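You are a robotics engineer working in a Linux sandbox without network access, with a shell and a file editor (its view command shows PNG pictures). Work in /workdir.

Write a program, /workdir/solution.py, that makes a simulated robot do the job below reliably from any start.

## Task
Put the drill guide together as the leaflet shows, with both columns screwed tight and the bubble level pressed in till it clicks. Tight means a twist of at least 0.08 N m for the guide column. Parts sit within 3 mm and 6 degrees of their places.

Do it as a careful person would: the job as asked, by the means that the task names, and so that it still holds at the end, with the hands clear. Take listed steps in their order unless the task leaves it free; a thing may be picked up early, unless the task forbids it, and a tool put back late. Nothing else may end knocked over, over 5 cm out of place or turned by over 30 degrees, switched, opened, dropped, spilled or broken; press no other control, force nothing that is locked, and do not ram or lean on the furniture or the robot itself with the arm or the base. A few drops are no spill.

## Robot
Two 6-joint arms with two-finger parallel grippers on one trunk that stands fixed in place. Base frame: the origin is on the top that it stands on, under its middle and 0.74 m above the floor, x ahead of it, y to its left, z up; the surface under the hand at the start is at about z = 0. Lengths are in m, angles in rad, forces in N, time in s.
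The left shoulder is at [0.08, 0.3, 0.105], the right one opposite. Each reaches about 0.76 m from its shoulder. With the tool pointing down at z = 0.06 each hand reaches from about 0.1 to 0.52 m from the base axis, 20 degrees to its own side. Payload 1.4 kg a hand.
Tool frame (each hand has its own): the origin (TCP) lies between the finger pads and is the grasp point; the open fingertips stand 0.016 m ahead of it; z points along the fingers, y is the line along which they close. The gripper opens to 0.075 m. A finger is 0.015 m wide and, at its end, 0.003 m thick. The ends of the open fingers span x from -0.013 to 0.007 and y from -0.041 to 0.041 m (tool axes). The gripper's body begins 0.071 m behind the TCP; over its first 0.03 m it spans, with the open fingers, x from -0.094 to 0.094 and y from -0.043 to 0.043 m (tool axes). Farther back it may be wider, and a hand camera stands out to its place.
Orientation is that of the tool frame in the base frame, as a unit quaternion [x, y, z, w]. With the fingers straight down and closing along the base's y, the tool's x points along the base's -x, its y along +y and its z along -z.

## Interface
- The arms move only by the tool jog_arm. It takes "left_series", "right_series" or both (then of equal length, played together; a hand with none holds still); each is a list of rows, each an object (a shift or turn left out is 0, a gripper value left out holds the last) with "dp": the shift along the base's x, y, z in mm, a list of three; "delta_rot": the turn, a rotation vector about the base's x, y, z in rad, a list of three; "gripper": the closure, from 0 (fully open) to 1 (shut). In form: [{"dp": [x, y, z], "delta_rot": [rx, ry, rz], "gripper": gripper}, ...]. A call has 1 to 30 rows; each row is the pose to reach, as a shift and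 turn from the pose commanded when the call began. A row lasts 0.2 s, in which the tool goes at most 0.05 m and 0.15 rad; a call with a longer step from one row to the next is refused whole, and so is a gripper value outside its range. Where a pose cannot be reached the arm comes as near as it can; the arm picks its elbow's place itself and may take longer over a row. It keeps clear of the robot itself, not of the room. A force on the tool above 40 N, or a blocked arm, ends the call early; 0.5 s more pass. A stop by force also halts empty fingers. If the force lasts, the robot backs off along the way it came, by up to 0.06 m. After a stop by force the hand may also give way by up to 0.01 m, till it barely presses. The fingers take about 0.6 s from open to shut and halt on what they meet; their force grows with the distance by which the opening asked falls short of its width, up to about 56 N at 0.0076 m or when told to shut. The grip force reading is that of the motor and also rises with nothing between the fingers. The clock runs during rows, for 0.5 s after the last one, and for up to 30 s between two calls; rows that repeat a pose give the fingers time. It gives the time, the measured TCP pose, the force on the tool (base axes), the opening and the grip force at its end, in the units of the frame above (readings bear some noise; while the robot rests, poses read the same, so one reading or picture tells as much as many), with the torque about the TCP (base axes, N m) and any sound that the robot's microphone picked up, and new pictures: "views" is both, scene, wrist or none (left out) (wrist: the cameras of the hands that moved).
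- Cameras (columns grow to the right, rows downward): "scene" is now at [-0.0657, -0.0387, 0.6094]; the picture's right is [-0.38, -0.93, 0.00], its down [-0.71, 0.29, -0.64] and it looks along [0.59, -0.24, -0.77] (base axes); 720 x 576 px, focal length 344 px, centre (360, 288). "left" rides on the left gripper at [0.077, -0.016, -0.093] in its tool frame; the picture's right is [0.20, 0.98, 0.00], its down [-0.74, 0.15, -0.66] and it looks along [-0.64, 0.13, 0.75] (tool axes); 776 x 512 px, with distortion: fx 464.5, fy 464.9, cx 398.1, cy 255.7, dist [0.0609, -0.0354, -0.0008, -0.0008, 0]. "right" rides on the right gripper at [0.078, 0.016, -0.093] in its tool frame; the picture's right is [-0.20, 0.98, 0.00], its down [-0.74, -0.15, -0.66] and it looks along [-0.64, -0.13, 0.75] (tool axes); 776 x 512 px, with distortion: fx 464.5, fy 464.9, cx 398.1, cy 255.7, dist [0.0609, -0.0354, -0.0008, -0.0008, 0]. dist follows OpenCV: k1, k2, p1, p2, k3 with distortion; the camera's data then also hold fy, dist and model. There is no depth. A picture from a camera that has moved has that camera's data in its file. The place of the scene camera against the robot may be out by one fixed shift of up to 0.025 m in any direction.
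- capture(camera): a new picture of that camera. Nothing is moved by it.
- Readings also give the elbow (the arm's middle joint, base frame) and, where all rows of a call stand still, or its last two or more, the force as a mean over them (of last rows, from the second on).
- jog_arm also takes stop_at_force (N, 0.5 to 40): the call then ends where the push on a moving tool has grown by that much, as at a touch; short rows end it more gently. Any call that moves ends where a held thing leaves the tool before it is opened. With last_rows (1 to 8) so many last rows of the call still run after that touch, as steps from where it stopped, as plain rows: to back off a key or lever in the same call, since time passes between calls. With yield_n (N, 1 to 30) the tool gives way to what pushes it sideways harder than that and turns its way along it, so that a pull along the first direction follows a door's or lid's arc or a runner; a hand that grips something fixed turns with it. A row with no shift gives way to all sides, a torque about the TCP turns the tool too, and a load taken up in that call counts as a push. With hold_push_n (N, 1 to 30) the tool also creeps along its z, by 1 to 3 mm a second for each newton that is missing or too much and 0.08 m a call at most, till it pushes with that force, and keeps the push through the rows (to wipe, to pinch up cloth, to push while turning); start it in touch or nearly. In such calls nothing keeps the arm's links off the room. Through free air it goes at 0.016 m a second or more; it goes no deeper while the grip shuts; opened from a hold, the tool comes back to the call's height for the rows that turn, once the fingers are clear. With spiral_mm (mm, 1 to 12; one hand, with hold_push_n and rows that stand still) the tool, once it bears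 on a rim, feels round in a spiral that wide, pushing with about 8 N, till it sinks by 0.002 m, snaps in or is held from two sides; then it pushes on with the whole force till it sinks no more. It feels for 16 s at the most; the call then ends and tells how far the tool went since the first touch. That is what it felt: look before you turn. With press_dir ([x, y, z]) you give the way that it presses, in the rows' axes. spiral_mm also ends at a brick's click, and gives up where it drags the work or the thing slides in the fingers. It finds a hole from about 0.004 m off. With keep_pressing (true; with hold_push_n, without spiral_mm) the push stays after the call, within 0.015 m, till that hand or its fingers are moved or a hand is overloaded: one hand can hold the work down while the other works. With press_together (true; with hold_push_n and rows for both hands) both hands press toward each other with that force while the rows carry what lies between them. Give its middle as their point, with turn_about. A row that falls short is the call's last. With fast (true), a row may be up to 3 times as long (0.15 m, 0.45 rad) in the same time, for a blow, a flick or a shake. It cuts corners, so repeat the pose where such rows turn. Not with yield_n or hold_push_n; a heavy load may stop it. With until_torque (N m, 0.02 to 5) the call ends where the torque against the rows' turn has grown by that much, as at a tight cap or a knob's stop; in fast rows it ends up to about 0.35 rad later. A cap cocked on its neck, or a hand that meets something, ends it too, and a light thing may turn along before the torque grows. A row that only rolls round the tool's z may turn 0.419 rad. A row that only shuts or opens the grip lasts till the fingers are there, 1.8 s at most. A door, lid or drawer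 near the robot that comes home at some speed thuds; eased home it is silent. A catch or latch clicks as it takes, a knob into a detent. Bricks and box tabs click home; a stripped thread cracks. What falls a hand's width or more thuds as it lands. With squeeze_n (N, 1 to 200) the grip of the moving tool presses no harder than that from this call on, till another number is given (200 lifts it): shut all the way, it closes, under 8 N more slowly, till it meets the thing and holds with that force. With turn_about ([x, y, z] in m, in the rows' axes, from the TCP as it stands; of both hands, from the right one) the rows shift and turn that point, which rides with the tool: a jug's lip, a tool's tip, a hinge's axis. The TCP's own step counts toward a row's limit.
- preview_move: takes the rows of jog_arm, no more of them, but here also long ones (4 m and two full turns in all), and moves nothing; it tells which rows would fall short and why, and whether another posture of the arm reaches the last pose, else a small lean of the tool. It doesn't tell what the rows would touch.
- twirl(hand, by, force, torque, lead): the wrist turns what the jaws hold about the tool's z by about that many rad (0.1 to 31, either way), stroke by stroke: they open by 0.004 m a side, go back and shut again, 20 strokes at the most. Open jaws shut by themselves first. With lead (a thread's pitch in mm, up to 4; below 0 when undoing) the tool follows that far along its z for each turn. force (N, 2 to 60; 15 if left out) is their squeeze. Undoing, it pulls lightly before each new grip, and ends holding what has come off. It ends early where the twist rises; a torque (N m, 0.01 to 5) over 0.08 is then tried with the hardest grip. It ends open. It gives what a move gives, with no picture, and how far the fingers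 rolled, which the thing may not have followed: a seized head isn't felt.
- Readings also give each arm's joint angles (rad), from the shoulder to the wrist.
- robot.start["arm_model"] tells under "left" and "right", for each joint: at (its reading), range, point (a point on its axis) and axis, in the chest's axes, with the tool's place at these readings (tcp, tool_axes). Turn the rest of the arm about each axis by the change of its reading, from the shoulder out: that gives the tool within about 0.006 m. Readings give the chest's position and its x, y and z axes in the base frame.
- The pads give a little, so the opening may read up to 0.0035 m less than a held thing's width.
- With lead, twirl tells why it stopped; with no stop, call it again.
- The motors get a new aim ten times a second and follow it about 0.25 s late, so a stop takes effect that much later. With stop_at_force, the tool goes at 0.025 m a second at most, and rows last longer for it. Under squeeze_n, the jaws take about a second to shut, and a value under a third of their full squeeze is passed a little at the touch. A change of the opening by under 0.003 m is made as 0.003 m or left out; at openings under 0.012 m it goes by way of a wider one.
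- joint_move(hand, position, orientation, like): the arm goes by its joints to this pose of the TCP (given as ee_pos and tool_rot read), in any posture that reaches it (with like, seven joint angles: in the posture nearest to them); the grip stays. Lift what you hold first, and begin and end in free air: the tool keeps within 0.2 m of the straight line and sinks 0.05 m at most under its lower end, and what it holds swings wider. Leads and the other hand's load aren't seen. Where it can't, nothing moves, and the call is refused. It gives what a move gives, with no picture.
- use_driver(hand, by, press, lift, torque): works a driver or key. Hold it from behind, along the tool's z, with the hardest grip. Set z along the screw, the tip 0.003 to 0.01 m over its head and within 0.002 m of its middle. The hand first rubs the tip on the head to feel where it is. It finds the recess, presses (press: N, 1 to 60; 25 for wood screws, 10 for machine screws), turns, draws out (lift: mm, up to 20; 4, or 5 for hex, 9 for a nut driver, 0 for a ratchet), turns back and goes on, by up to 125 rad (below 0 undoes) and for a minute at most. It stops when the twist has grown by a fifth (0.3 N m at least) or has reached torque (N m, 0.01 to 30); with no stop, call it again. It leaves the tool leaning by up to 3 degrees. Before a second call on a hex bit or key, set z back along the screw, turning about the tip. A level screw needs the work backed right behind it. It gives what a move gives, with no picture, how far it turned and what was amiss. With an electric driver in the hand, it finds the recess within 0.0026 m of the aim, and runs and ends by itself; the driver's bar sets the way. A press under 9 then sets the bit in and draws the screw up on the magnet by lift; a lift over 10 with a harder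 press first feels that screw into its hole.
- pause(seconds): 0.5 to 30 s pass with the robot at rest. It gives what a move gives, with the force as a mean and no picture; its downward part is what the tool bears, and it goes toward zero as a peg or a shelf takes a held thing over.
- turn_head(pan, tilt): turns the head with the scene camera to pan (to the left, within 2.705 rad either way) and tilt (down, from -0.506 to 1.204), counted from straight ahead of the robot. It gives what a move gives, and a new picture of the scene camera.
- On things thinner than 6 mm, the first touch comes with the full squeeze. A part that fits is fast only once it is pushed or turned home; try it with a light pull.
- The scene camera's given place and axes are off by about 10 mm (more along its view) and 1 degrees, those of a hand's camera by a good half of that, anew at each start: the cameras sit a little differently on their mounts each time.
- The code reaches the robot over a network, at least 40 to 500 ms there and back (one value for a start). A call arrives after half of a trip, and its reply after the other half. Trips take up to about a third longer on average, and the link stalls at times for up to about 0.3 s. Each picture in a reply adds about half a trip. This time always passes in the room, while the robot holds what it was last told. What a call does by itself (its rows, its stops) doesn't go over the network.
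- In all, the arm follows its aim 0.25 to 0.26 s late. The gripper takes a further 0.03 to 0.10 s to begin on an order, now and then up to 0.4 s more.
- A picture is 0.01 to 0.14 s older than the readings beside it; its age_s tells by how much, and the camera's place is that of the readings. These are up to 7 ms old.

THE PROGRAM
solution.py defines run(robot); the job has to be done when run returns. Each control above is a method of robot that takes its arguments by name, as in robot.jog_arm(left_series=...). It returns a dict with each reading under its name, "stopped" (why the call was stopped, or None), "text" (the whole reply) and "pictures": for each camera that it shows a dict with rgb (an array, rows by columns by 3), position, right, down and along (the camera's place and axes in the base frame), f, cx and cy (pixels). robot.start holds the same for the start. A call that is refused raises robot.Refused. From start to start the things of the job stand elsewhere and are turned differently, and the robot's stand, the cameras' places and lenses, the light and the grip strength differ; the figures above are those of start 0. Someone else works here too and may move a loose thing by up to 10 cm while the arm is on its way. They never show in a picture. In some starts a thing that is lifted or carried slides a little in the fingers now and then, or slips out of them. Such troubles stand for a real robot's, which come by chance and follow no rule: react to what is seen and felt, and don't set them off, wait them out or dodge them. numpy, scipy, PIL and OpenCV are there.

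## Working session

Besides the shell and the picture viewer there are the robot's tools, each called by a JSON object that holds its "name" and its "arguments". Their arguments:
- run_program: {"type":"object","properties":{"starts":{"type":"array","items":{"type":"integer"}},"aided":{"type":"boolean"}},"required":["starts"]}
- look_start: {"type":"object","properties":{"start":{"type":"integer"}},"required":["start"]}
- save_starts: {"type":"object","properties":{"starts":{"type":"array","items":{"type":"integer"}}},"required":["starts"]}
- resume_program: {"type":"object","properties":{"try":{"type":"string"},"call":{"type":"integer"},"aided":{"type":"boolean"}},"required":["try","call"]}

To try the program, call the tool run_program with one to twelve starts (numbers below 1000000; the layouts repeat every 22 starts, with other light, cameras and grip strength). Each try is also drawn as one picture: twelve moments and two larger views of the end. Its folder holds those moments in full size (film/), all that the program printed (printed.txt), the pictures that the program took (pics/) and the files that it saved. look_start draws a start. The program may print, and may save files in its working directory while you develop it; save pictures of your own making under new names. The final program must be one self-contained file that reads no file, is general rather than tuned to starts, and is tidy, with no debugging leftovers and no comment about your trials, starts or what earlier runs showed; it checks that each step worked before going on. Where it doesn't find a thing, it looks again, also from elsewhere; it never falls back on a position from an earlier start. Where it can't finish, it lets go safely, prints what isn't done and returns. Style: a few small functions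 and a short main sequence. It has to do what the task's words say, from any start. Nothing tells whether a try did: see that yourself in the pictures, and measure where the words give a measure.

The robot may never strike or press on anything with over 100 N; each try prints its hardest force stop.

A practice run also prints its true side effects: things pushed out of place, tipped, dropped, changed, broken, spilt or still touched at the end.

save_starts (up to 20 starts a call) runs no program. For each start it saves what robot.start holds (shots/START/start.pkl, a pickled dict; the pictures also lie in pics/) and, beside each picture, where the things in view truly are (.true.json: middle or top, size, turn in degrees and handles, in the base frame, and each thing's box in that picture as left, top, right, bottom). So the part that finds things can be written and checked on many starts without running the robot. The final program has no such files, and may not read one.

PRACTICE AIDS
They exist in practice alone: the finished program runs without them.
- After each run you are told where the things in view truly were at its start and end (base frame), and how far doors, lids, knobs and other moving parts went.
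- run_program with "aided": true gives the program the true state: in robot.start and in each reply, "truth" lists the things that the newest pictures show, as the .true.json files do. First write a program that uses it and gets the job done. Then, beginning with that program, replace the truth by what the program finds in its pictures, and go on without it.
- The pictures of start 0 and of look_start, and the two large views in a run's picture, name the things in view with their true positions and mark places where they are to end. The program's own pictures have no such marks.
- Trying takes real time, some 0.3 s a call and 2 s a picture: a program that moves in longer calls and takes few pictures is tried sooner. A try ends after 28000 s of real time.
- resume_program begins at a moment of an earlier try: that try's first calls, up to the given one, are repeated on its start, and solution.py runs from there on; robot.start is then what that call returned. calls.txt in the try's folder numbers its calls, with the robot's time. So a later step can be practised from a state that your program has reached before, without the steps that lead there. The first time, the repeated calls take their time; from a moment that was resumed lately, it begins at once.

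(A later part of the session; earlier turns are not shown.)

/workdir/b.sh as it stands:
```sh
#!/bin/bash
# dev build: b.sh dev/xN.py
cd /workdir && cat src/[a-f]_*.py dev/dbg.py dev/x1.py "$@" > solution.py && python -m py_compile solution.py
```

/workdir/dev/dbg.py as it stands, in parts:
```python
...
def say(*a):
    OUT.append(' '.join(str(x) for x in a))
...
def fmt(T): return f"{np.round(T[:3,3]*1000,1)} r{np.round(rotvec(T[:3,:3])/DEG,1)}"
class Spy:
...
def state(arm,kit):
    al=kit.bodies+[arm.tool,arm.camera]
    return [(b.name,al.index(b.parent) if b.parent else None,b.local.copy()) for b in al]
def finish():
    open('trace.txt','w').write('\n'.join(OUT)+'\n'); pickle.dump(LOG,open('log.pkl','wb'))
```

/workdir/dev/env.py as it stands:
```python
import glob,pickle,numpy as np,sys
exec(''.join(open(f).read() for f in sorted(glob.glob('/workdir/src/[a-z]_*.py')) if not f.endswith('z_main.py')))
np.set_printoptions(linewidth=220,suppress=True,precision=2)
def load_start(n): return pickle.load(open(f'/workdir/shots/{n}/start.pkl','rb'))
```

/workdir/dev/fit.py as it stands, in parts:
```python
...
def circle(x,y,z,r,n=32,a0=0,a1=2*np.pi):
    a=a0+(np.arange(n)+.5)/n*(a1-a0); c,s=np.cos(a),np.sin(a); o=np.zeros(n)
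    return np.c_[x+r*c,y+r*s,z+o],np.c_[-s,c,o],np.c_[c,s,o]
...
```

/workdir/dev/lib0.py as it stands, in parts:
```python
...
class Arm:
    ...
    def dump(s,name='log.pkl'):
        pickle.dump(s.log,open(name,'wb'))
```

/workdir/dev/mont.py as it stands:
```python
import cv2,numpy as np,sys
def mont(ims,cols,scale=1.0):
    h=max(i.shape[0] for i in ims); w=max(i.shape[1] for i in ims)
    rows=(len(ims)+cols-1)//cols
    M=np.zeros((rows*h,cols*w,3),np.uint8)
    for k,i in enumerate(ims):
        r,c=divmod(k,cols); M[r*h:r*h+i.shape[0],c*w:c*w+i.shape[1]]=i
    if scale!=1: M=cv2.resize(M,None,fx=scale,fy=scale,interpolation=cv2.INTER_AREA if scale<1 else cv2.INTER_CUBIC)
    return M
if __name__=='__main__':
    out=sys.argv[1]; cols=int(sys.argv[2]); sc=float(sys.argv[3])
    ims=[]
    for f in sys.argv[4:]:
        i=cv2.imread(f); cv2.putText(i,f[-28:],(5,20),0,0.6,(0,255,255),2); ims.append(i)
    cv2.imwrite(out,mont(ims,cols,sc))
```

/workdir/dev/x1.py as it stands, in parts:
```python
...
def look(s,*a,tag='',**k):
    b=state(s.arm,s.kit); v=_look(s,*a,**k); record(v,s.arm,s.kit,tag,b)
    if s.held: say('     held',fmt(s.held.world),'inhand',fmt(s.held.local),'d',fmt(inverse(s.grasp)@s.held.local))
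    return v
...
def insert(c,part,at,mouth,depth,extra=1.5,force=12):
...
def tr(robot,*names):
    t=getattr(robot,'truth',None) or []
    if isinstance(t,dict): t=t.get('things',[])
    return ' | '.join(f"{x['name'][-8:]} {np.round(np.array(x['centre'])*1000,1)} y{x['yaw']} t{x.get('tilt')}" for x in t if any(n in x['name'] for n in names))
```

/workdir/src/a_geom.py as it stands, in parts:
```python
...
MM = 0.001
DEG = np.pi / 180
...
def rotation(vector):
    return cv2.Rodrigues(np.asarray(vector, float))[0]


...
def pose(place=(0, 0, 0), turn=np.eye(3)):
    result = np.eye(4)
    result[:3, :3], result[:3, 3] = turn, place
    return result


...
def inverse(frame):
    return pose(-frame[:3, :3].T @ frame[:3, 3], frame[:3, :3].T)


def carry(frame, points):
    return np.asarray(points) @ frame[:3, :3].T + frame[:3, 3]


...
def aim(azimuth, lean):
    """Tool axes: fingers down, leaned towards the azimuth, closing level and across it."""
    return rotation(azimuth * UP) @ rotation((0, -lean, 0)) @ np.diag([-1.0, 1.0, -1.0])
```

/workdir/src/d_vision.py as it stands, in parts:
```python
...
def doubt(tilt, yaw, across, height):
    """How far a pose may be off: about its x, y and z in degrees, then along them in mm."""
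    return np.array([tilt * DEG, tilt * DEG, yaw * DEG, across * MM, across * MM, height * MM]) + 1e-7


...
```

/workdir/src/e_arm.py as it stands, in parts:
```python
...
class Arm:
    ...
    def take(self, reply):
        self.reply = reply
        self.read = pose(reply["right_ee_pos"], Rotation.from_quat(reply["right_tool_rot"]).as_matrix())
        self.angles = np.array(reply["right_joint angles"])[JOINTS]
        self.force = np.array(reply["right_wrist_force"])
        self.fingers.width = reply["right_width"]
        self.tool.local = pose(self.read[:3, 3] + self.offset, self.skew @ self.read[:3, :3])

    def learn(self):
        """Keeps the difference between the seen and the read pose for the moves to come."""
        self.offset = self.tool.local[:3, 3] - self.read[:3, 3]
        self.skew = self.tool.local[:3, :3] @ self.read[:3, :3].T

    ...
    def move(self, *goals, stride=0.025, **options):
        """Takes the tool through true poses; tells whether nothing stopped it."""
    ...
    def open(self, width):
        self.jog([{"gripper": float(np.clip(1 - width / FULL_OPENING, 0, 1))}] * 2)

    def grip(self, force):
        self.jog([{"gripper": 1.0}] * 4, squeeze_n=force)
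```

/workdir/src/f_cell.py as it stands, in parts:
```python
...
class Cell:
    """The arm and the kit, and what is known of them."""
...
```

```bash
cd /workdir && grep -E "STROKE|err|rel|>>|grasp" runs/009_start17/trace.txt | cut -c1-330; python dev/mont.py dev/m1.png 3 0.75 $(ls runs/009_start17/v*.jpg | tail -n +5 | awk 'NR%2==1' | head -9)
```

```text
   grasp err [ 0.4  0.6 -1. ] r[-0.1  0.2 -0.1]
   grasp [36.3 -0.3 75. ] r[ 101.6 -120.2  -24.9]
   err [-1.65 -0.41 -1.36] [ 0.46 -0.37]
   err [ 1.42 -0.65  0.53] [-0.32  0.2 ]
   err [-1.07  0.93 -0.21] [-0.08 -0.06]
   err [0.59 1.47 1.56] [-0.24 -0.03]
   err [-0.58  0.01 -0.31] [ 0.02 -0.03]
   rel [47.7 -1.5 35.5] r[-0.3  0.1 -0.7]
   STROKE 0 z 34.67 base [-0.3 30.  12. ] r[-0.  -0.  -0.1] M [-0.02, -0.06, 0.04] F [-3.4 -2.1  3.6] err [-1.4  0.1 -0.8] r[-0.4 -0.7 -0.3] ide base [ 400. -105.   33.] y0.0 t0 | e column [175. -70.  87.] y0.0 t0 | e column [ 448. -105.  122.] y-85.0 t0
   STROKE 1 z 34.16 base [-0.4 29.9 12. ] r[-0.  -0.  -0.1] M [-0.13, 0.03, 0.04] F [-3.3 -1.   1.2] err [ 0.4 -0.  -0.2] r[-0.9 -0.6 -0.6] ide base [ 400. -105.   33.] y0.0 t0 | e column [175. -70.  87.] y0.0 t0 | e column [ 448. -105.  122.] y-154.0 t0
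   STROKE 2 z 33.8 base [-0.5 29.8 12. ] r[ 0.  -0.  -0.1] M [0.07, -0.01, 0.06] F [-1.5 -1.  -0.1] err [0.3 0.1 0.3] r[-0.5 -0.3 -0.6] ide base [ 400. -105.   33.] y0.0 t0 | e column [175. -70.  87.] y0.0 t0 | e column [ 448. -105.  121.] y120.0 t0
   STROKE 3 z 33.54 base [-0.6 29.8 12. ] r[ 0. -0. -0.] M [0.1, -0.09, 0.07] F [-2.6 -1.1  0.9] err [0.6 0.  0.4] r[-0.6 -0.2 -0.9] ide base [ 400. -105.   33.] y0.0 t0 | e column [175. -70.  87.] y0.0 t0 | e column [ 448. -105.  121.] y38.0 t0
   STROKE 4 z 33.29 base [-0.6 29.9 12. ] r[ 0.  -0.  -0.1] M [-0.04, 0.02, 0.04] F [-3.5 -1.3 -1.3] err [ 0.8 -0.1 -0. ] r[-0.9 -0.1 -0.7] ide base [ 400. -105.   33.] y0.0 t0 | e column [175. -70.  87.] y0.0 t0 | e column [ 448. -105.  121.] y-44.0 t0
   STROKE 5 z 33.16 base [-0.6 29.8 12. ] r[ 0. -0. -0.] M [0.01, -0.1, 0.05] F [-4.2 -2.1  0.4] err [0.1 0.  0. ] r[-0.6 -0.4 -0.7] ide base [ 400. -105.   33.] y0.0 t0 | e column [175. -70.  87.] y0.0 t0 | e column [ 448. -105.  121.] y-130.0 t0
   STROKE 6 z 32.69 base [-0.6 29.9 12. ] r[ 0. -0. -0.] M [0.03, -0.07, -0.02] F [-5.7 -2.9 -1.6] err [0.9 0.  1.1] r[-0.7 -0.1 -0.4] ide base [ 400. -105.   33.] y0.0 t0 | e column [175. -70.  87.] y0.0 t0 | e column [ 448. -105.  120.] y146.0 t0
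   STROKE 7 z 32.38 base [-0.6 29.8 12. ] r[ 0. -0. -0.] M [-0.06, 0.04, 0.06] F [-1.8 -0.9  0.5] err [ 0.9 -0.   0.1] r[-0.7 -0.6 -0.4] ide base [ 400. -105.   33.] y0.0 t0 | e column [175. -70.  87.] y0.0 t0 | e column [ 448. -105.  120.] y63.0 t0
   STROKE 8 z 32.25 base [-0.5 29.8 12. ] r[ 0.  -0.  -0.1] M [-0.01, -0.09, 0.03] F [-3.  -2.4  0.3] err [ 0.2  0.  -0.3] r[-0.5 -0.4 -0.5] ide base [ 400. -105.   33.] y0.0 t0 | e column [175. -70.  87.] y0.0 t0 | e column [ 448. -105.  120.] y-20.0 t0
   STROKE 9 z 31.71 base [-0.6 29.8 12. ] r[ 0. -0.  0.] M [0.09, 0.02, 0.03] F [-0.5 -0.2  0.9] err [0.3 0.  0.4] r[-0.4 -0.1 -0.6] ide base [ 400. -105.   33.] y0.0 t0 | e column [175. -70.  87.] y0.0 t0 | e column [ 448. -105.  119.] y-102.0 t0
   STROKE 10 z 31.68 base [-0.5 29.8 12. ] r[ 0.  -0.  -0.1] M [0.08, -0.04, 0.01] F [-3.5 -2.6  1.8] err [-0.8  0.1 -1. ] r[-0.3 -0.3 -0.6] ide base [ 400. -105.   33.] y0.0 t0 | e column [175. -70.  87.] y0.0 t0 | e column [ 448. -105.  119.] y174.0 t0
   STROKE 11 z 31.39 base [-0.6 29.8 12. ] r[ 0. -0. -0.] M [-0.01, -0.07, 0.01] F [-3.9 -1.2  0.3] err [-0.4  0.1 -0.1] r[-0.4 -0.2 -0.3] ide base [ 400. -105.   33.] y0.0 t0 | e column [175. -70.  87.] y0.0 t0 | e column [ 448. -105.  119.] y102.0 t0
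   STROKE 12 z 31.15 base [-0.6 29.8 12. ] r[ 0. -0. -0.] M [0.12, 0.06, 0.06] F [-0.9 -0.9  1. ] err [0.3 0.1 0. ] r[-0.3 -0.4 -0.3] ide base [ 400. -105.   33.] y0.0 t0 | e column [175. -70.  87.] y0.0 t0 | e column [ 448. -105.  119.] y23.0 t0
   STROKE 13 z 30.72 base [-0.7 29.8 12. ] r[ 0. -0. -0.] M [0.07, 0.04, 0.03] F [-2.6 -2.2  1.4] err [ 0.4  0.1 -0.4] r[-0.3 -0.3 -0.3] ide base [ 400. -105.   33.] y0.0 t0 | e column [175. -70.  87.] y0.0 t0 | e column [ 448. -105.  118.] y-63.0 t0
   STROKE 14 z 30.23 base [-0.7 29.8 12. ] r[ 0. -0. -0.] M [0.05, -0.07, 0.03] F [-4.2 -3.3 -0.3] err [0.5 0.1 0. ] r[-0.4 -0.2 -0.4] ide base [ 400. -105.   33.] y0.0 t0 | e column [175. -70.  87.] y0.0 t0 | e column [ 448. -105.  118.] y-148.0 t0
   STROKE 15 z 30.02 base [-0.6 29.9 12. ] r[ 0. -0. -0.] M [0.06, -0.15, 0.01] F [-6.2 -3.4 -0.2] err [0.1 0.  0.6] r[-0.6 -0.5 -0.5] ide base [ 400. -105.   33.] y0.0 t0 | e column [175. -70.  87.] y0.0 t0 | e column [ 449. -105.  118.] y129.0 t0
   STROKE 16 z 29.71 base [-0.7 29.8 12. ] r[ 0. -0. -0.] M [0.13, -0.07, 0.03] F [-2.5 -2.  -0.1] err [0.6 0.1 0.3] r[-0.2 -0.2 -0.3] ide base [ 400. -105.   33.] y0.0 t0 | e column [175. -70.  87.] y0.0 t0 | e column [ 449. -105.  117.] y47.0 t0
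   STROKE 17 z 29.62 base [-0.5 29.9 12. ] r[ 0.  -0.  -0.1] M [0.01, -0.01, 0.08] F [-1.8 -2.3  0.3] err [-2.7  0.1  1.7] r[-0.8 -1.1 -0.7] ide base [ 400. -105.   33.] y0.0 t0 | e column [175. -70.  87.] y0.0 t0 | e column [ 448. -105.  117.] y3.0 t0
   STROKE 18 z 29.32 base [-0.6 29.9 12. ] r[ 0.  -0.  -0.1] M [0.0, -0.01, 0.03] F [-2.7 -2.6  0.6] err [-2.3  0.   1.2] r[-0.6 -0.6 -0.4] ide base [ 400. -105.   33.] y0.0 t0 | e column [175. -70.  87.] y0.0 t0 | e column [ 449. -105.  117.] y0.0 t0
   STROKE 19 z 29.35 base [-0.5 29.8 12. ] r[ 0. -0. -0.] M [-0.03, -0.04, 0.07] F [-3.  -2.  -0.8] err [-0.8  0.   1.3] r[-0.6 -0.7 -1. ] ide base [ 400. -105.   33.] y0.0 t0 | e column [175. -70.  87.] y0.0 t0 | e column [ 448. -105.  117.] y0.0 t0
```

View /workdir/dev/m1.png

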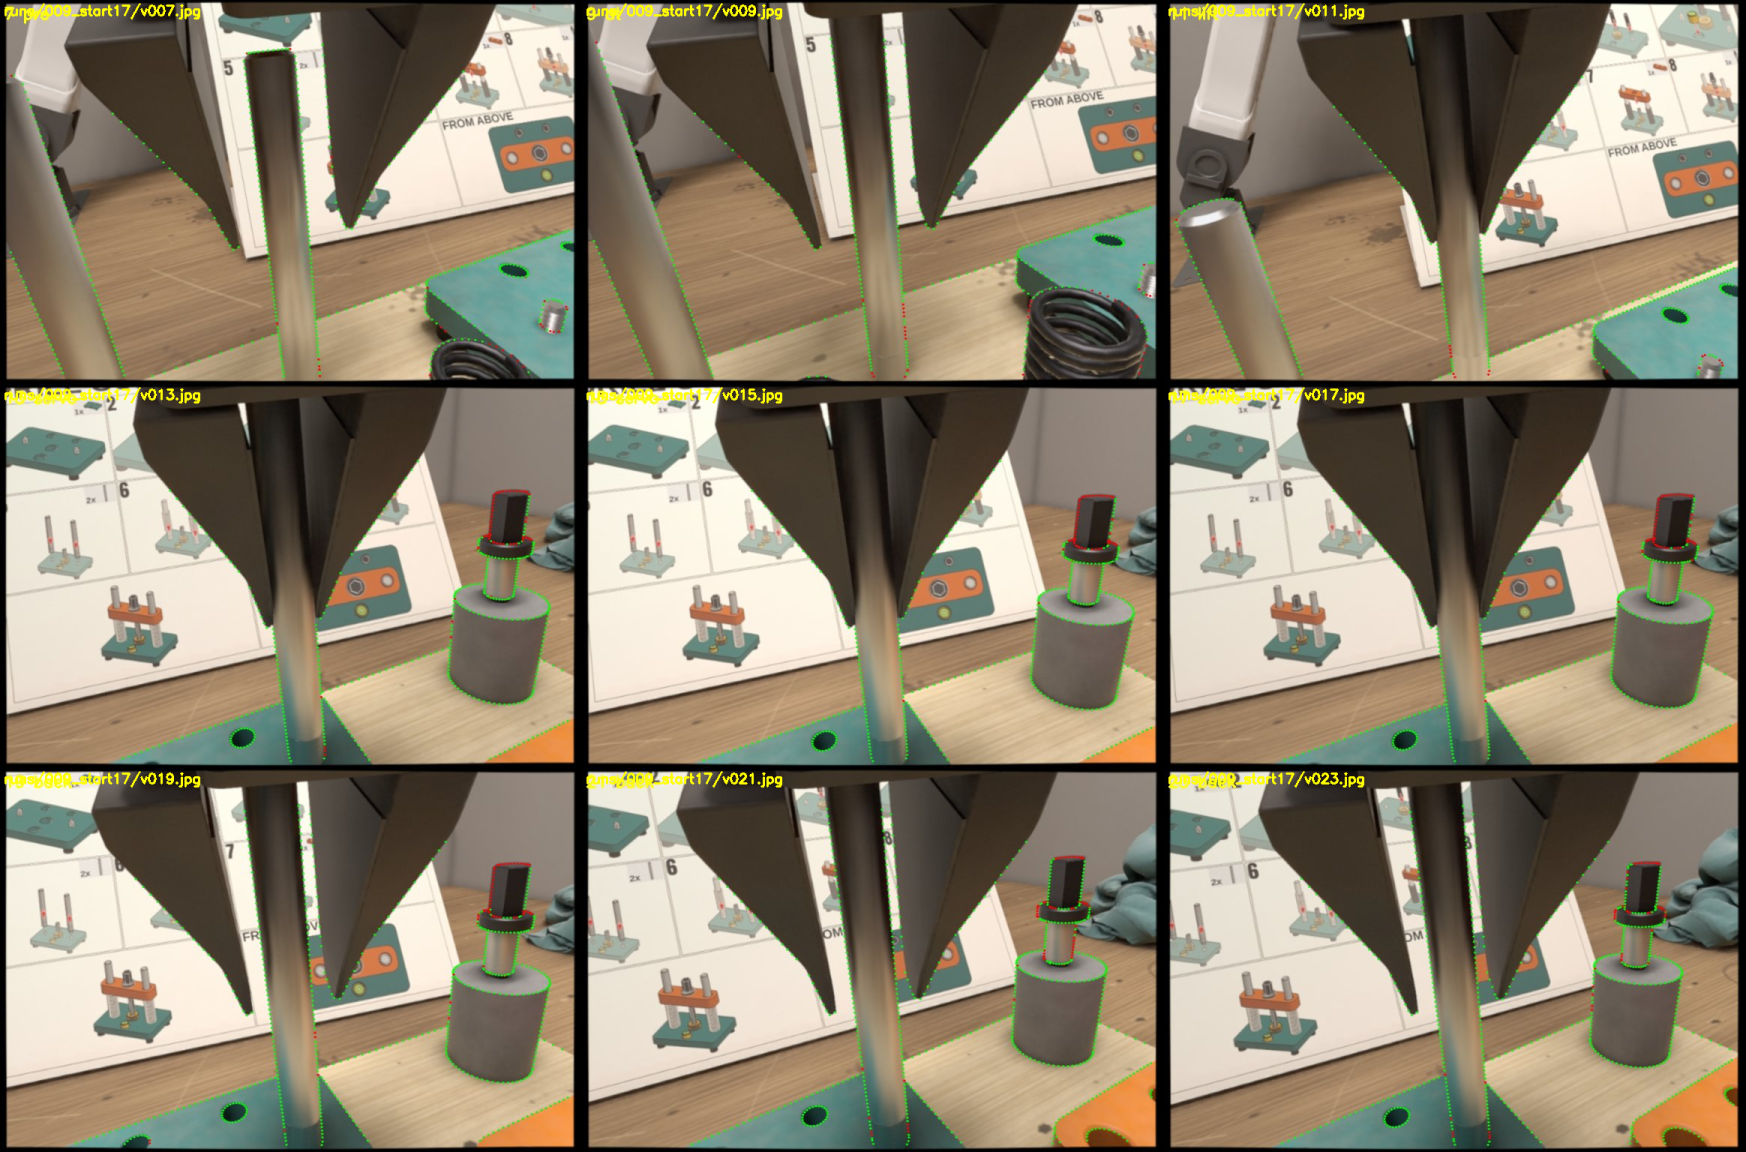

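```bash
cd /workdir
cat >> dev/x1.py <<'EOF'
def restore(robot,no,run,pic):
    now=robot.start; st=pickle.load(open(f'/workdir/shots/{no}/start.pkl','rb')); robot.start=st
    c=Cell(robot); e=[e for e in pickle.load(open(f'/workdir/runs/{run}/log.pkl','rb')) if e['n']<=pic][-1]
    al=c.kit.bodies+[c.arm.tool,c.arm.camera]
    for b,(n,par,loc) in zip(al,e['after']):
        b.parent=al[par] if par is not None else None; b.local=loc
        if b.parent is c.arm.tool and b is not c.arm.camera: c.held=b; c.grasp=loc.copy()
    c.arm.read=e['read']; c.arm.learn(); c.arm.take(now); NPIC[0]=pic
    return c
EOF
tail -12 runs/009_start17/calls.txt | cut -c1-150; tail -9 runs/009_start17/trace.txt | cut -c1-150
cat > dev/x2.py <<'EOF'
def main(robot):
    c=restore(robot,17,'009_start17',999); arm=c.arm; kit=c.kit; base=kit.base
    p=kit.parts['column'][0]
    def goal(az,drop=0,h=80,lean=28):
        R=aim(az*DEG,lean*DEG); return pose(carry(p.world,(0,0,(h-drop)*MM))-R@np.array([-1,0,4])*MM,R)
    for force in (0,15,25,35,50):
        c.look(tag='back'); arm.move(goal(50),stride=.008); c.look(tag='back'); arm.move(goal(45),stride=.008)
        if force: arm.grip(force)
        Ms=[]
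        for a in (42,39,36,33,30,27,24):
            arm.move(goal(a)); 
            r=robot.pause(seconds=1); Ms.append(r['right_moment'][2])
        c.look(tag='turned',doubts={base:doubt(0,3,2,0)}); say('   STROKE',force,r['right_finger_force'],np.array(Ms),'base',fmt(base.local),tr(arm.robot,'base','column'))
        arm.open(.03)
def run(robot):
    try: main(Spy(robot))
    finally: finish()
EOF
./b.sh dev/x2.py
```

```text
167 288.7 s jog_arm
168 288.9 s capture
169 290.7 s jog_arm
170 294.3 s jog_arm
171 294.5 s capture
172 296.0 s jog_arm
173 298.5 s jog_arm
174 302.0 s jog_arm
175 302.2 s capture
176 304.2 s jog_arm
177 307.8 s jog_arm
178 309.3 s jog_arm
  pic57 back tcp[ 448.  -104.1  125.8] off[-1.3  0.4 -1.6] sk[ 0.5  1.8 -1.6] boar24/1.00 base80/1.00 colu134/0.94 carr55/1.00 stan117/0.97 spin138/0.
  [172] t296 n2 dp[ 0.9 -0.1 -1.6] dr[ 0.2 -0.6  0.5]  -> [ 448.8 -104.4  124.3] F[3.4 1.8 0.2] M[ 0.    0.02 -0.02] w29.6 gf0.1
  [173] t298 n4 dp[0 0 0] dr[0. 0. 0.] g1.00 squeeze_n=15 -> [ 449.8 -104.5  125.2] F[0.5 1.2 1. ] M[ 0.   -0.08  0.02] w15.6 gf17.1
  [174] t302 n14 dp[-1.6  3.1  0.1] dr[  2.6  -0.8 -84.9]  -> [ 448.2 -102.1  125.9] F[-3.  -2.  -0.8] M[-0.03 -0.04  0.07] w15.6 gf17.1
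  pic58 turned tcp[ 448.  -101.4  123.1] off[-0.2  0.7 -2.8] sk[ 0.6  1.2 -1.3] boar70/1.00 base43/1.00 leve58/0.86 colu67/0.96 carr73/0.99 stan115/1.
   STROKE 19 z 29.35 base [-0.5 29.8 12. ] r[ 0. -0. -0.] M [-0.03, -0.04, 0.07] F [-3.  -2.  -0.8] err [-0.8  0.   1.3] r[-0.6 -0.7 -1. ] ide base [ 
  [176] t304 n2 dp[0 0 0] dr[0. 0. 0.] g0.60  -> [ 448.1 -101.3  126.1] F[-2.3 -1.9 -0.9] M[0.   0.01 0.08] w29.6 gf0.1
  [177] t308 n14 dp[ 0.8 -3.8  1.1] dr[-2.4  1.4 84.1]  -> [ 449.1 -105.6  126.5] F[-4.8 -0.6 -1.6] M[ 0.   -0.03 -0.04] w29.6 gf0.1
  [178] t309 n4 dp[  0. -50.  20.] dr[0. 0. 0.]  -> [ 449.7 -155.6  144.3] F[ 0.1 -0.3 -1.8] M[-0.02  0.   -0.02] w29.6 gf0.0
```

{"name": "resume_program", "arguments": {"try": "runs/009_start17", "call": 177, "aided": true}}

```text
start 17: the program ran to its end; ended at 446 s after 104 calls; force stops 0; side effects: none; picture: runs/010_start17/film.png
truly, at the start (base frame, m): drill guide base middle [0.4, -0.105, 0.033], turned 0.0 degrees; guide bushing middle [0.185, -0.197, 0.026], turned 0.0 degrees; fence pin middle [0.237, -0.197, 0.033], turned 0.0 degrees; fence pin middle [0.283, -0.197, 0.033], turned 0.0 degrees; return spring middle [0.212, -0.133, 0.047], turned 0.0 degrees; return spring middle [0.277, -0.133, 0.047], turned 0.0 degrees; guide carriage middle [0.58, -0.147, 0.024], turned 0.0 degrees; drill spindle middle [0.6, -0.066, 0.079], turned 0.0 degrees; bubble level middle [0.54, -0.203, 0.02], turned 0.0 degrees; guide column middle [0.175, -0.07, 0.087], turned 0.0 degrees; guide column middle [0.25, -0.07, 0.087], turned 0.0 degrees; drill guide leaflet middle [0.479, 0.143, 0.133], turned -7.0 degrees; drill guide parts board middle [0.4, -0.135, 0.013], turned 0.0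 degrees; bit stand middle [0.6, -0.067, 0.043], turned 0.0 degrees
truly, at the end (base frame, m): drill guide base middle [0.401, -0.105, 0.033], turned 0.0 degrees; guide bushing middle [0.186, -0.197, 0.026], turned 0.0 degrees; fence pin middle [0.238, -0.197, 0.033], turned 0.0 degrees; fence pin middle [0.284, -0.197, 0.033], turned 0.0 degrees; return spring middle [0.213, -0.133, 0.047], turned 0.0 degrees; return spring middle [0.278, -0.133, 0.047], turned 0.0 degrees; guide carriage middle [0.581, -0.147, 0.024], turned 0.0 degrees; drill spindle middle [0.6, -0.066, 0.079], turned 0.0 degrees; bubble level middle [0.541, -0.203, 0.02], turned 0.0 degrees; guide column middle [0.176, -0.07, 0.087], turned 0.0 degrees; guide column middle [0.449, -0.105, 0.117], turned 0.0 degrees; drill guide parts board middle [0.401, -0.135, 0.013], turned 0.0 degrees; bit stand middle [0.601, -0.067, 0.043], turned 0.0 degrees; drill guide leaflet middle [0.479, 0.143, 0.133], turned -7.0 degrees
```

```bash
cd /workdir && ls runs; grep -E "STROKE|>>" runs/010*/trace.txt | cut -c1-330
```

```text
003_start0
004_start17
005_start15
005_start2
005_start3
005_start39
005_start6
006_start17
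007_start17
008_start17
009_start17
010_start17
   STROKE 0 0.0 [-0.02  0.04 -0.05  0.01  0.06  0.04  0.02] base [-0.7 30.  12. ] r[ 0. -0.  0.] ide base [ 401. -105.   33.] y0.0 t0 | e column [175. -70.  87.] y0.0 t0 | e column [ 449. -105.  117.] y0.0 t0
   STROKE 15 14.4 [0.09 0.06 0.07 0.09 0.09 0.13 0.1 ] base [-0.6 30.1 12. ] r[ 0. -0.  0.] ide base [ 401. -105.   33.] y0.0 t0 | e column [175. -70.  87.] y0.0 t0 | e column [ 449. -105.  117.] y0.0 t0
   STROKE 25 22.4 [0.07 0.09 0.05 0.12 0.13 0.17 0.18] base [-0.4 30.  12. ] r[ 0. -0.  0.] ide base [ 401. -105.   33.] y0.0 t0 | e column [176. -70.  87.] y0.0 t0 | e column [ 449. -105.  117.] y0.0 t0
   STROKE 35 34.0 [0.14 0.1  0.12 0.24 0.24 0.25 0.2 ] base [-0.5 30.  12. ] r[ 0. -0. -0.] ide base [ 401. -105.   33.] y0.0 t0 | e column [176. -70.  87.] y0.0 t0 | e column [ 449. -105.  117.] y0.0 t0
   STROKE 50 45.5 [0.15 0.16 0.14 0.2  0.24 0.28 0.23] base [-0.4 30.  12. ] r[ 0.  -0.  -0.1] ide base [ 401. -105.   33.] y0.0 t0 | e column [176. -70.  87.] y0.0 t0 | e column [ 449. -105.  117.] y0.0 t0
```

```bash
cd /workdir
ls runs/009_start17/film; python dev/mont.py dev/m1.png 2 1.0 $(ls runs/009_start17/film/* | sed -n '1p;2p;5p;14p')
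```

```text
00_0s.png
01_17s.png
02_41s.png
03_58s.png
04_78s.png
05_96s.png
06_124s.png
07_148s.png
08_174s.png
09_209s.png
10_262s.png
11_309s.png
```

View /workdir/dev/m1.png

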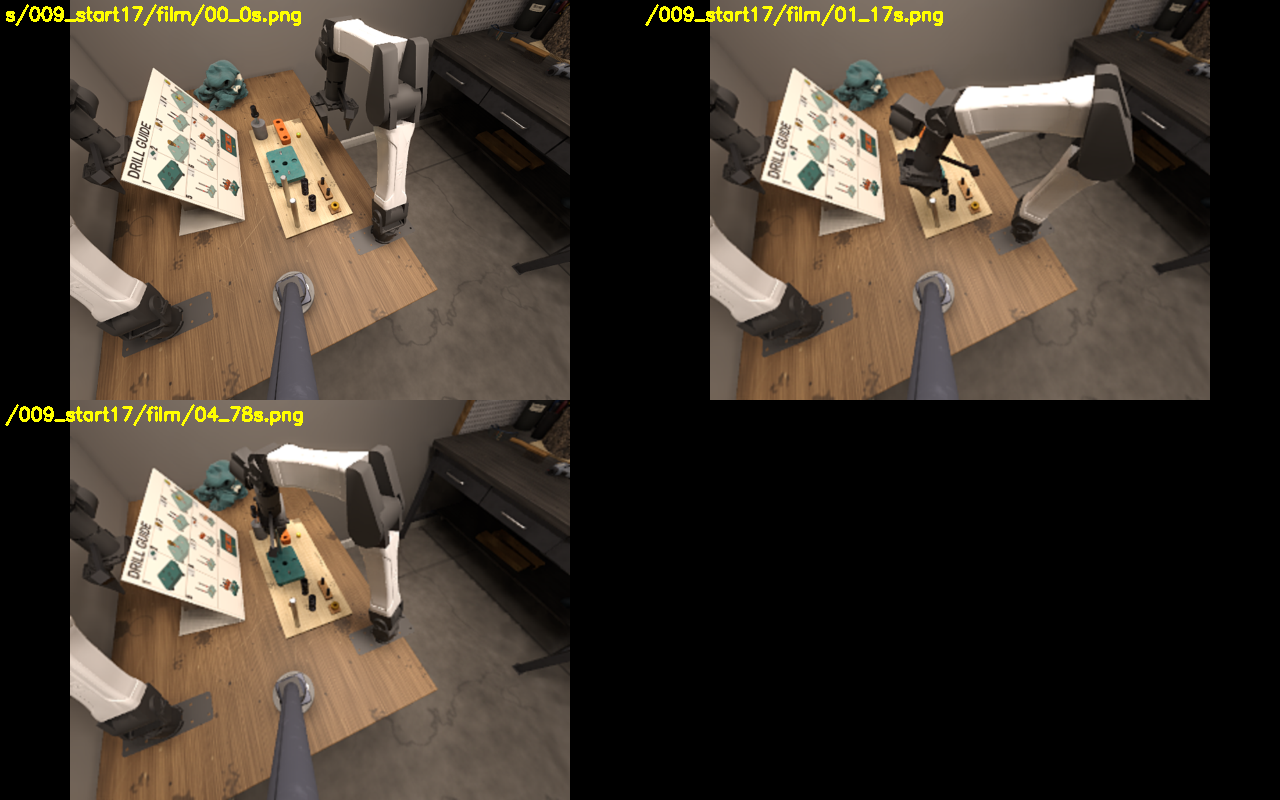

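```bash
cd /workdir && cat dev/geo.py | head -70; python - <<'EOF'
import pickle,numpy as np
st=pickle.load(open('/workdir/shots/17/start.pkl','rb'))
print(st['arm_model']['right'])
EOF
```

```text
from fit import *
from mont import mont
import sys
V,ms=pickle.load(open('fing.pkl','rb'))
runs=['004_start17']+[f'005_start{s}' for s in (2,3,6,15,39)]
B=[(.4,-.135,0),(.405,-.142,-.003),(.409,-.148,.005),(.406,-.144,0),(.403,-.145,-.003),(.4,-.135,0)]
G=dict(by=30,bz=42,bx=0,bc=10,bth=18,rc=9,ly=-32,rl=9.5,px=23,py=36,rp=6.3,sx=45,sz=54,rs=3,ch=1,
  cx=180,cy=-12,cz=36,cc=12,chx=45,crh=8.7,crm=8.7,hx=66,hy=19,stx=200,sty=68,stz=74,str=26,lvx=140,lvy=-68,lvz=26,lvr=9,
  ux=-215,uy=-62,uz=39,ur=12.3,p1x=-163,p2x=-117,ppy=-62,ppz=53,ppr=6,s1x=-188,s2x=-123,spy=2,spr=11.5,spz=81,c1x=-225,c2x=-150,coy=65,cor=8)
keys=list(G); g0=np.array([G[k] for k in keys],float)/1000
class O: pass
def model(gv,eye):
    g=O(); g.__dict__.update(zip(keys,gv)); C=[]
    def add(name,c,w=None): C.append((name,c,w))
    dark=(.58,.58,.58); teal=(.8,-.3,-.3); orange=(-.5,.7,.5)
    def block(name,x,y,z0,z1,hx,hy,r,w):
        P,D,N=rrect(x,y,z1,hx,hy,r); P0=rrect(x,y,0,hx,hy,0.01)[0]
        front=((eye-P0)*N).sum(1)>0
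        add(name,(P[~front],D[~front],N[~front]),w)
        add(name,(P[front],D[front],N[front]),None)
    block('base',g.bx,g.by,g.bz-g.bth,g.bz,.075,.05,g.bc,teal)
    def hole(name,x,y,z,r):
        v=eye[:2]-[0,0.03 if name=='base' else 0]-np.round([x,y-(0.03 if name=='base' else 0)],2); a=np.arctan2(v[1],v[0])
        add(name,circle(x,y,z-g.ch,r,16,a+1.7,a+2*np.pi-1.7),dark)
    hole('base',g.bx,g.by,g.bz,g.rc); hole('base',g.bx,g.by+g.ly,g.bz,g.rl)
    for s in(1,-1):
        hole('base',g.bx+s*g.px,g.by+g.py,g.bz,g.rp)
        add('stud',circle(g.bx+s*g.sx,g.by,g.sz,g.rs,10))
        hole('carr',g.cx+s*g.chx,g.cy,g.cz,g.crh)
    hole('carr',g.cx,g.cy,g.cz,g.crm)
    block('carr',g.cx,g.cy,.012,g.cz,g.hx,g.hy,g.cc,orange)
    P,D,N=rrect(0,0,.012,.25,.11,0,120,50,0); k=((eye-P)*N).sum(1)<0; add('board',(P[k],D[k],N[k]),(-.58,-.58,-.58)); add('board',(P[~k],D[~k],N[~k]),(-.58,-.58,-.58))
    def cyl(name,x,y,z0,z1,r,w,top=True,foot=False,n=8):
        add(name,sides(x,y,z0+.002,z1-.002,r,eye,n),w); v=eye[:2]-np.round([x,y],2); a=np.arctan2(v[1],v[0])
        if top: add(name,circle(x,y,z1,r,12,a+1.7,a+2*np.pi-1.7),w)
        if foot: add(name,circle(x,y,.012,r,12,a-1.2,a+1.2),w)
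    cyl('stand',g.stx,g.sty,.012,g.stz,g.str,dark,False,True); add('stand',circle(g.stx,g.sty,g.stz,g.str-.0005,24))
    cyl('level',g.lvx,g.lvy,.012,g.lvz,g.lvr,(-.2,-.2,.9),True,True,4)
    cyl('bush',g.ux,g.uy,.028,g.uz,g.ur,(-.2,-.2,.9),n=4)
    for k,x in enumerate((g.p1x,g.p2x)): cyl(f'pin{k}',x,g.ppy,.026,g.ppz,g.ppr,dark)
    for k,x in enumerate((g.s1x,g.s2x)): cyl(f'spr{k}',x,g.spy,.012,g.spz,g.spr,dark,True,True,16)
    for k,x in enumerate((g.c1x,g.c2x)): cyl(f'col{k}',x,g.coy,.012,.161,g.cor,None,False,True,24)
    return C
CY=dict(stand=(.2,.068,.012,.074,.026),spin=(.2,.068,.074,.142,.014),level=(.14,-.068,.012,.027,.009),bush=(-.215,-.062,.012,.039,.0125),pin0=(-.163,-.062,.012,.054,.006),pin1=(-.117,-.062,.012,.054,.006),spr0=(-.188,.002,.012,.082,.0115),spr1=(-.123,.002,.012,.082,.0115),col0=(-.225,.065,.012,.162,.008),col1=(-.15,.065,.012,.162,.008))
BX=dict(base=((-.075,-.02,.012),(.075,.08,.042)),carr=((.114,-.031,.012),(.246,.007,.036)))
def match(v,gv,reach):
    p=v['p']; T=v['T']; eye=T[:3,3].copy(); out=[]
    for name,c,w in model(gv,eye):
        if len(c[0])==0: out.append((np.zeros((0,2)),np.zeros((0,2)),np.zeros(0))); continue
        uv,n=normals(p,inv(T),*c); uv=np.clip(uv,-50,900)
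        ok=(app(inv(T),c[0])[:,2]>.03)&(samp(v['m'],uv[None])[0]>0)
        for k,cy in CY.items():
            if k!=name: ok&=~hit_cyl(eye,c[0],*cy[:4],cy[4]+.002)
        for k,(lo,hi) in BX.items():
            if k!=name and not(name=='stud' and k=='base'): ok&=~hit_box(eye,c[0],np.array(lo)-.001,np.array(hi)+.001)
        off,st=edges(p,uv,n,reach,None if w is None else np.tile(w,(len(uv),1)))
        out.append((uv+n*off[:,None],n,ok*(st>.04)*np.minimum(st/.15,1)))
    tg,n,wt=[np.concatenate(x) for x in zip(*out)]
    v['M']=(eye,tg,n,wt); v['cnt']=[len(o[2]) for o in out]
def pts(v,gv): return np.vstack([c[0] for _,c,_ in model(gv,v['M'][0])])
def res(v,P,T): return ((v['p'].proj(app(inv(T),P))-v['M'][1])*v['M'][2]).sum(1)*v['M'][3]
def jac(v,P):
    r=res(v,P,v['T']); return r,np.array([(res(v,P,v['T']@twist(np.eye(6)[j]*1e-6))-r)/1e-6 for j in range(6)]).T
PR=1/np.r_[[.04]*3,[.008]*3]**2
def fitv(v,gv,reaches):
    for reach in reaches:
        match(v,gv,reach); P=pts(v,gv); s=max(.5,reach/5)
        for _ in range(4):
            r,Jm=jac(v,P); W=1/(s*s+r*r)/3; d=untwist(inv(v['T0'])@v['T'])
            v['H']=Jm.T@(Jm*W[:,None]); v['T']=v['T']@twist(-np.linalg.solve(v['H']+np.diag(PR),Jm.T@(r*W)+PR*d))
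{'at': [0.00367, 0.43389, 0.0, 1.2713, 1.43292, 1.56678, 0.00576], 'range': [[-2.58309, 3.01942], [-1.53589, 2.05949], [0.0, 0.0], [0.03491, 3.05433], [-1.53589, 1.53589], [0.03491, 3.10669], [-2.05949, 2.05949]], 'point': [[0.06, -0.3, -0.0409], [0.08, -0.2999, 0.0], [0.08, -0.2999, 0.0], [0.191, -0.2995, 0.2396], [0.4418, -0.2986, 0.2662], [0.4816, -0.2985, 0.1923], [0.4422, -0.2985, 0.1569]], 'axis': [[0.0, 0.0, 1.0], [-0.0036, 1.0, 0.0], [0.0, 0.0, 0.0], [-0.0036, 1.0, 0.0], [-0.0036, 1.0, 0.0], [-1.0, -0.0036, -0.0035], [0.0035, 0.004, -1.0]], 'slides': [False, False, False, False, False, False, False], 'tcp': [0.3987, -0.2979, 0.0258], 'tool_axes': [[-1.0, 0.0022, -0.0035], [0.0022, 1.0, 0.004], [0.0035, 0.004, -1.0]]}
```

```bash
cd /workdir && cat > dev/x2.py <<'EOF'
def main(robot):
    c=Cell(robot); arm=c.arm; S=[]
    arm.move(pose((.42,-.28,.25),aim(20*DEG,50*DEG)))
    R=aim(60*DEG,70*DEG)
    arm.move(pose((.30,-.02,.36),R))
    for roll,w in ((0,.075),(60,.075),(90,.02),(-90,.02)):
        arm.move(pose((.30,-.02,.36),R@rotation((0,0,roll*DEG)))); arm.open(w)
        r=robot.turn_head(pan=-0.35,tilt=0.6); S.append((r['pictures']['scene'],arm.read,arm.fingers.width))
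    pickle.dump(S,open('hand.pkl','wb'))
def run(robot):
    try: main(Spy(robot))
    finally: finish()
EOF
./b.sh dev/x2.py
```

```text
(no output)
```

{"name": "run_program", "arguments": {"starts": [17]}}

```text
start 17: the program crashed; ended at 20 s after 11 calls; force stops 0; side effects: none; picture: runs/011_start17/film.png
truly, at the start (base frame, m): drill guide base middle [0.4, -0.105, 0.033], turned 0.0 degrees; guide bushing middle [0.185, -0.197, 0.026], turned 0.0 degrees; fence pin middle [0.237, -0.197, 0.033], turned 0.0 degrees; fence pin middle [0.283, -0.197, 0.033], turned 0.0 degrees; return spring middle [0.212, -0.133, 0.047], turned 0.0 degrees; return spring middle [0.277, -0.133, 0.047], turned 0.0 degrees; guide carriage middle [0.58, -0.147, 0.024], turned 0.0 degrees; drill spindle middle [0.6, -0.066, 0.079], turned 0.0 degrees; bubble level middle [0.54, -0.203, 0.02], turned 0.0 degrees; guide column middle [0.175, -0.07, 0.087], turned 0.0 degrees; guide column middle [0.25, -0.07, 0.087], turned 0.0 degrees; drill guide leaflet middle [0.479, 0.143, 0.133], turned -7.0 degrees; drill guide parts board middle [0.4, -0.135, 0.013], turned 0.0 degrees; bit stand middle [0.6, -0.067, 0.043], turned 0.0 degrees
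truly, at the end (base frame, m): drill guide base middle [0.4, -0.105, 0.033], turned 0.0 degrees; guide bushing middle [0.185, -0.197, 0.026], turned 0.0 degrees; fence pin middle [0.237, -0.197, 0.033], turned 0.0 degrees; fence pin middle [0.283, -0.197, 0.033], turned 0.0 degrees; return spring middle [0.212, -0.133, 0.047], turned 0.0 degrees; return spring middle [0.277, -0.133, 0.047], turned 0.0 degrees; guide carriage middle [0.58, -0.147, 0.024], turned 0.0 degrees; bubble level middle [0.54, -0.203, 0.02], turned 0.0 degrees; guide column middle [0.175, -0.07, 0.087], turned 0.0 degrees; guide column middle [0.25, -0.07, 0.087], turned 0.0 degrees; drill guide leaflet middle [0.479, 0.143, 0.133], turned -7.0 degrees; drill guide parts board middle [0.4, -0.135, 0.013], turned 0.0 degrees; bit stand middle [0.6, -0.067, 0.043], turned 0.0 degrees
Traceback (most recent call last):
  File "solution.py", line 693, in run
    try: main(Spy(robot))
         ~~~~^^^^^^^^^^^^
  File "solution.py", line 689, in main
    arm.move(pose((.30,-.02,.36),R@rotation((0,0,roll*DEG)))); arm.open(w)
    ~~~~~~~~^^^^^^^^^^^^^^^^^^^^^^^^^^^^^^^^^^^^^^^^^^^^^^^^^
  File "solution.py", line 519, in move
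    raise Trouble("a pose is out of reach")
<run_path>.Trouble: a pose is out of reach
```

```bash
cd /workdir && cat > dev/r2.py <<'EOF'
exec(open('/workdir/dev/env.py').read())
sys.path.insert(0,'/workdir/dev'); from mont import mont
ims=[]
for p,T,w in pickle.load(open('/workdir/runs/011_start17/hand.pkl','rb')):
    z=3; im=cv2.resize((255*(p['rgb'][:,:,::-1]/255.)**.5).astype(np.uint8),None,fx=z,fy=z,interpolation=cv2.INTER_CUBIC)
    C=pose(p['position'],np.array([p['right'],p['down'],p['along']]).T)
    def pr(P):
        q=carry(inverse(C)@T,np.array(P)*MM); return np.int32((q[...,:2]/q[...,2:]*p['f']+[p['cx']+.5,p['cy']+.5])*z)
    for x in range(-100,101,20):
        for zz in range(-220,21,20):
            cv2.circle(im,tuple(pr((x,0,zz))),3 if x and zz else 5,(0,0,255) if x%100==0 or zz%100==0 else (0,255,0),-1)
    for y in range(-60,61,20):
        for zz in (0,-80): cv2.circle(im,tuple(pr((-44 if zz else 0,y,zz))),4,(255,255,0),-1)
    c=pr((-10,0,-100)); ims.append(im[max(0,c[1]-330):c[1]+330,max(0,c[0]-450):c[0]+450])
cv2.imwrite('/workdir/dev/m1.png',mont(ims,2))
EOF
python dev/r2.py
```

```text
Traceback (most recent call last):
  File "/workdir/dev/r2.py", line 4, in <module>
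    for p,T,w in pickle.load(open('/workdir/runs/011_start17/hand.pkl','rb')):
                             ~~~~^^^^^^^^^^^^^^^^^^^^^^^^^^^^^^^^^^^^^^^^^^^
FileNotFoundError: [Errno 2] No such file or directory: '/workdir/runs/011_start17/hand.pkl'
```

View /workdir/dev/m1.png

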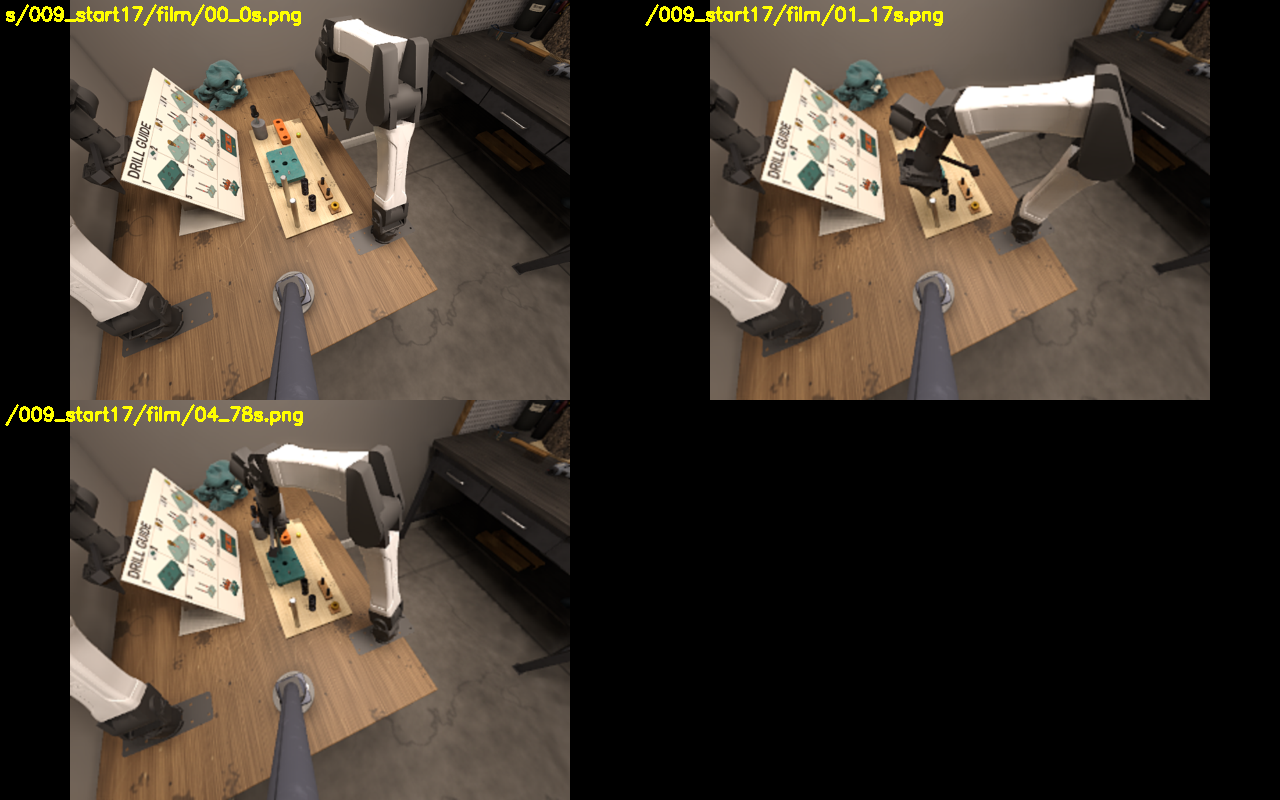

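```bash
cd /workdir && sed -i 's/(90,.02),(-90,.02))/(90,.02),(30,.02))/' dev/x2.py && ./b.sh dev/x2.py && sed -i 's/011_start17/012_start17/' dev/r2.py
```

```text
(no output)
```

{"name": "run_program", "arguments": {"starts": [17]}}

```text
start 17: the program ran to its end; ended at 25 s after 14 calls; force stops 0; side effects: none; picture: runs/012_start17/film.png
truly, at the start (base frame, m): drill guide base middle [0.4, -0.105, 0.033], turned 0.0 degrees; guide bushing middle [0.185, -0.197, 0.026], turned 0.0 degrees; fence pin middle [0.237, -0.197, 0.033], turned 0.0 degrees; fence pin middle [0.283, -0.197, 0.033], turned 0.0 degrees; return spring middle [0.212, -0.133, 0.047], turned 0.0 degrees; return spring middle [0.277, -0.133, 0.047], turned 0.0 degrees; guide carriage middle [0.58, -0.147, 0.024], turned 0.0 degrees; drill spindle middle [0.6, -0.066, 0.079], turned 0.0 degrees; bubble level middle [0.54, -0.203, 0.02], turned 0.0 degrees; guide column middle [0.175, -0.07, 0.087], turned 0.0 degrees; guide column middle [0.25, -0.07, 0.087], turned 0.0 degrees; drill guide leaflet middle [0.479, 0.143, 0.133], turned -7.0 degrees; drill guide parts board middle [0.4, -0.135, 0.013], turned 0.0 degrees; bit stand middle [0.6, -0.067, 0.043], turned 0.0 degrees
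truly, at the end (base frame, m): drill guide base middle [0.4, -0.105, 0.033], turned 0.0 degrees; guide bushing middle [0.185, -0.197, 0.026], turned 0.0 degrees; fence pin middle [0.237, -0.197, 0.033], turned 0.0 degrees; fence pin middle [0.283, -0.197, 0.033], turned 0.0 degrees; return spring middle [0.212, -0.133, 0.047], turned 0.0 degrees; return spring middle [0.277, -0.133, 0.047], turned 0.0 degrees; guide carriage middle [0.58, -0.147, 0.024], turned 0.0 degrees; drill spindle middle [0.6, -0.066, 0.079], turned 0.0 degrees; guide column middle [0.175, -0.07, 0.087], turned 0.0 degrees; guide column middle [0.25, -0.07, 0.087], turned 0.0 degrees; drill guide leaflet middle [0.479, 0.143, 0.133], turned -7.0 degrees; drill guide parts board middle [0.4, -0.135, 0.013], turned 0.0 degrees; bit stand middle [0.6, -0.067, 0.043], turned 0.0 degrees
```

```bash
cd /workdir && python dev/r2.py
```

```text
(no output)
```

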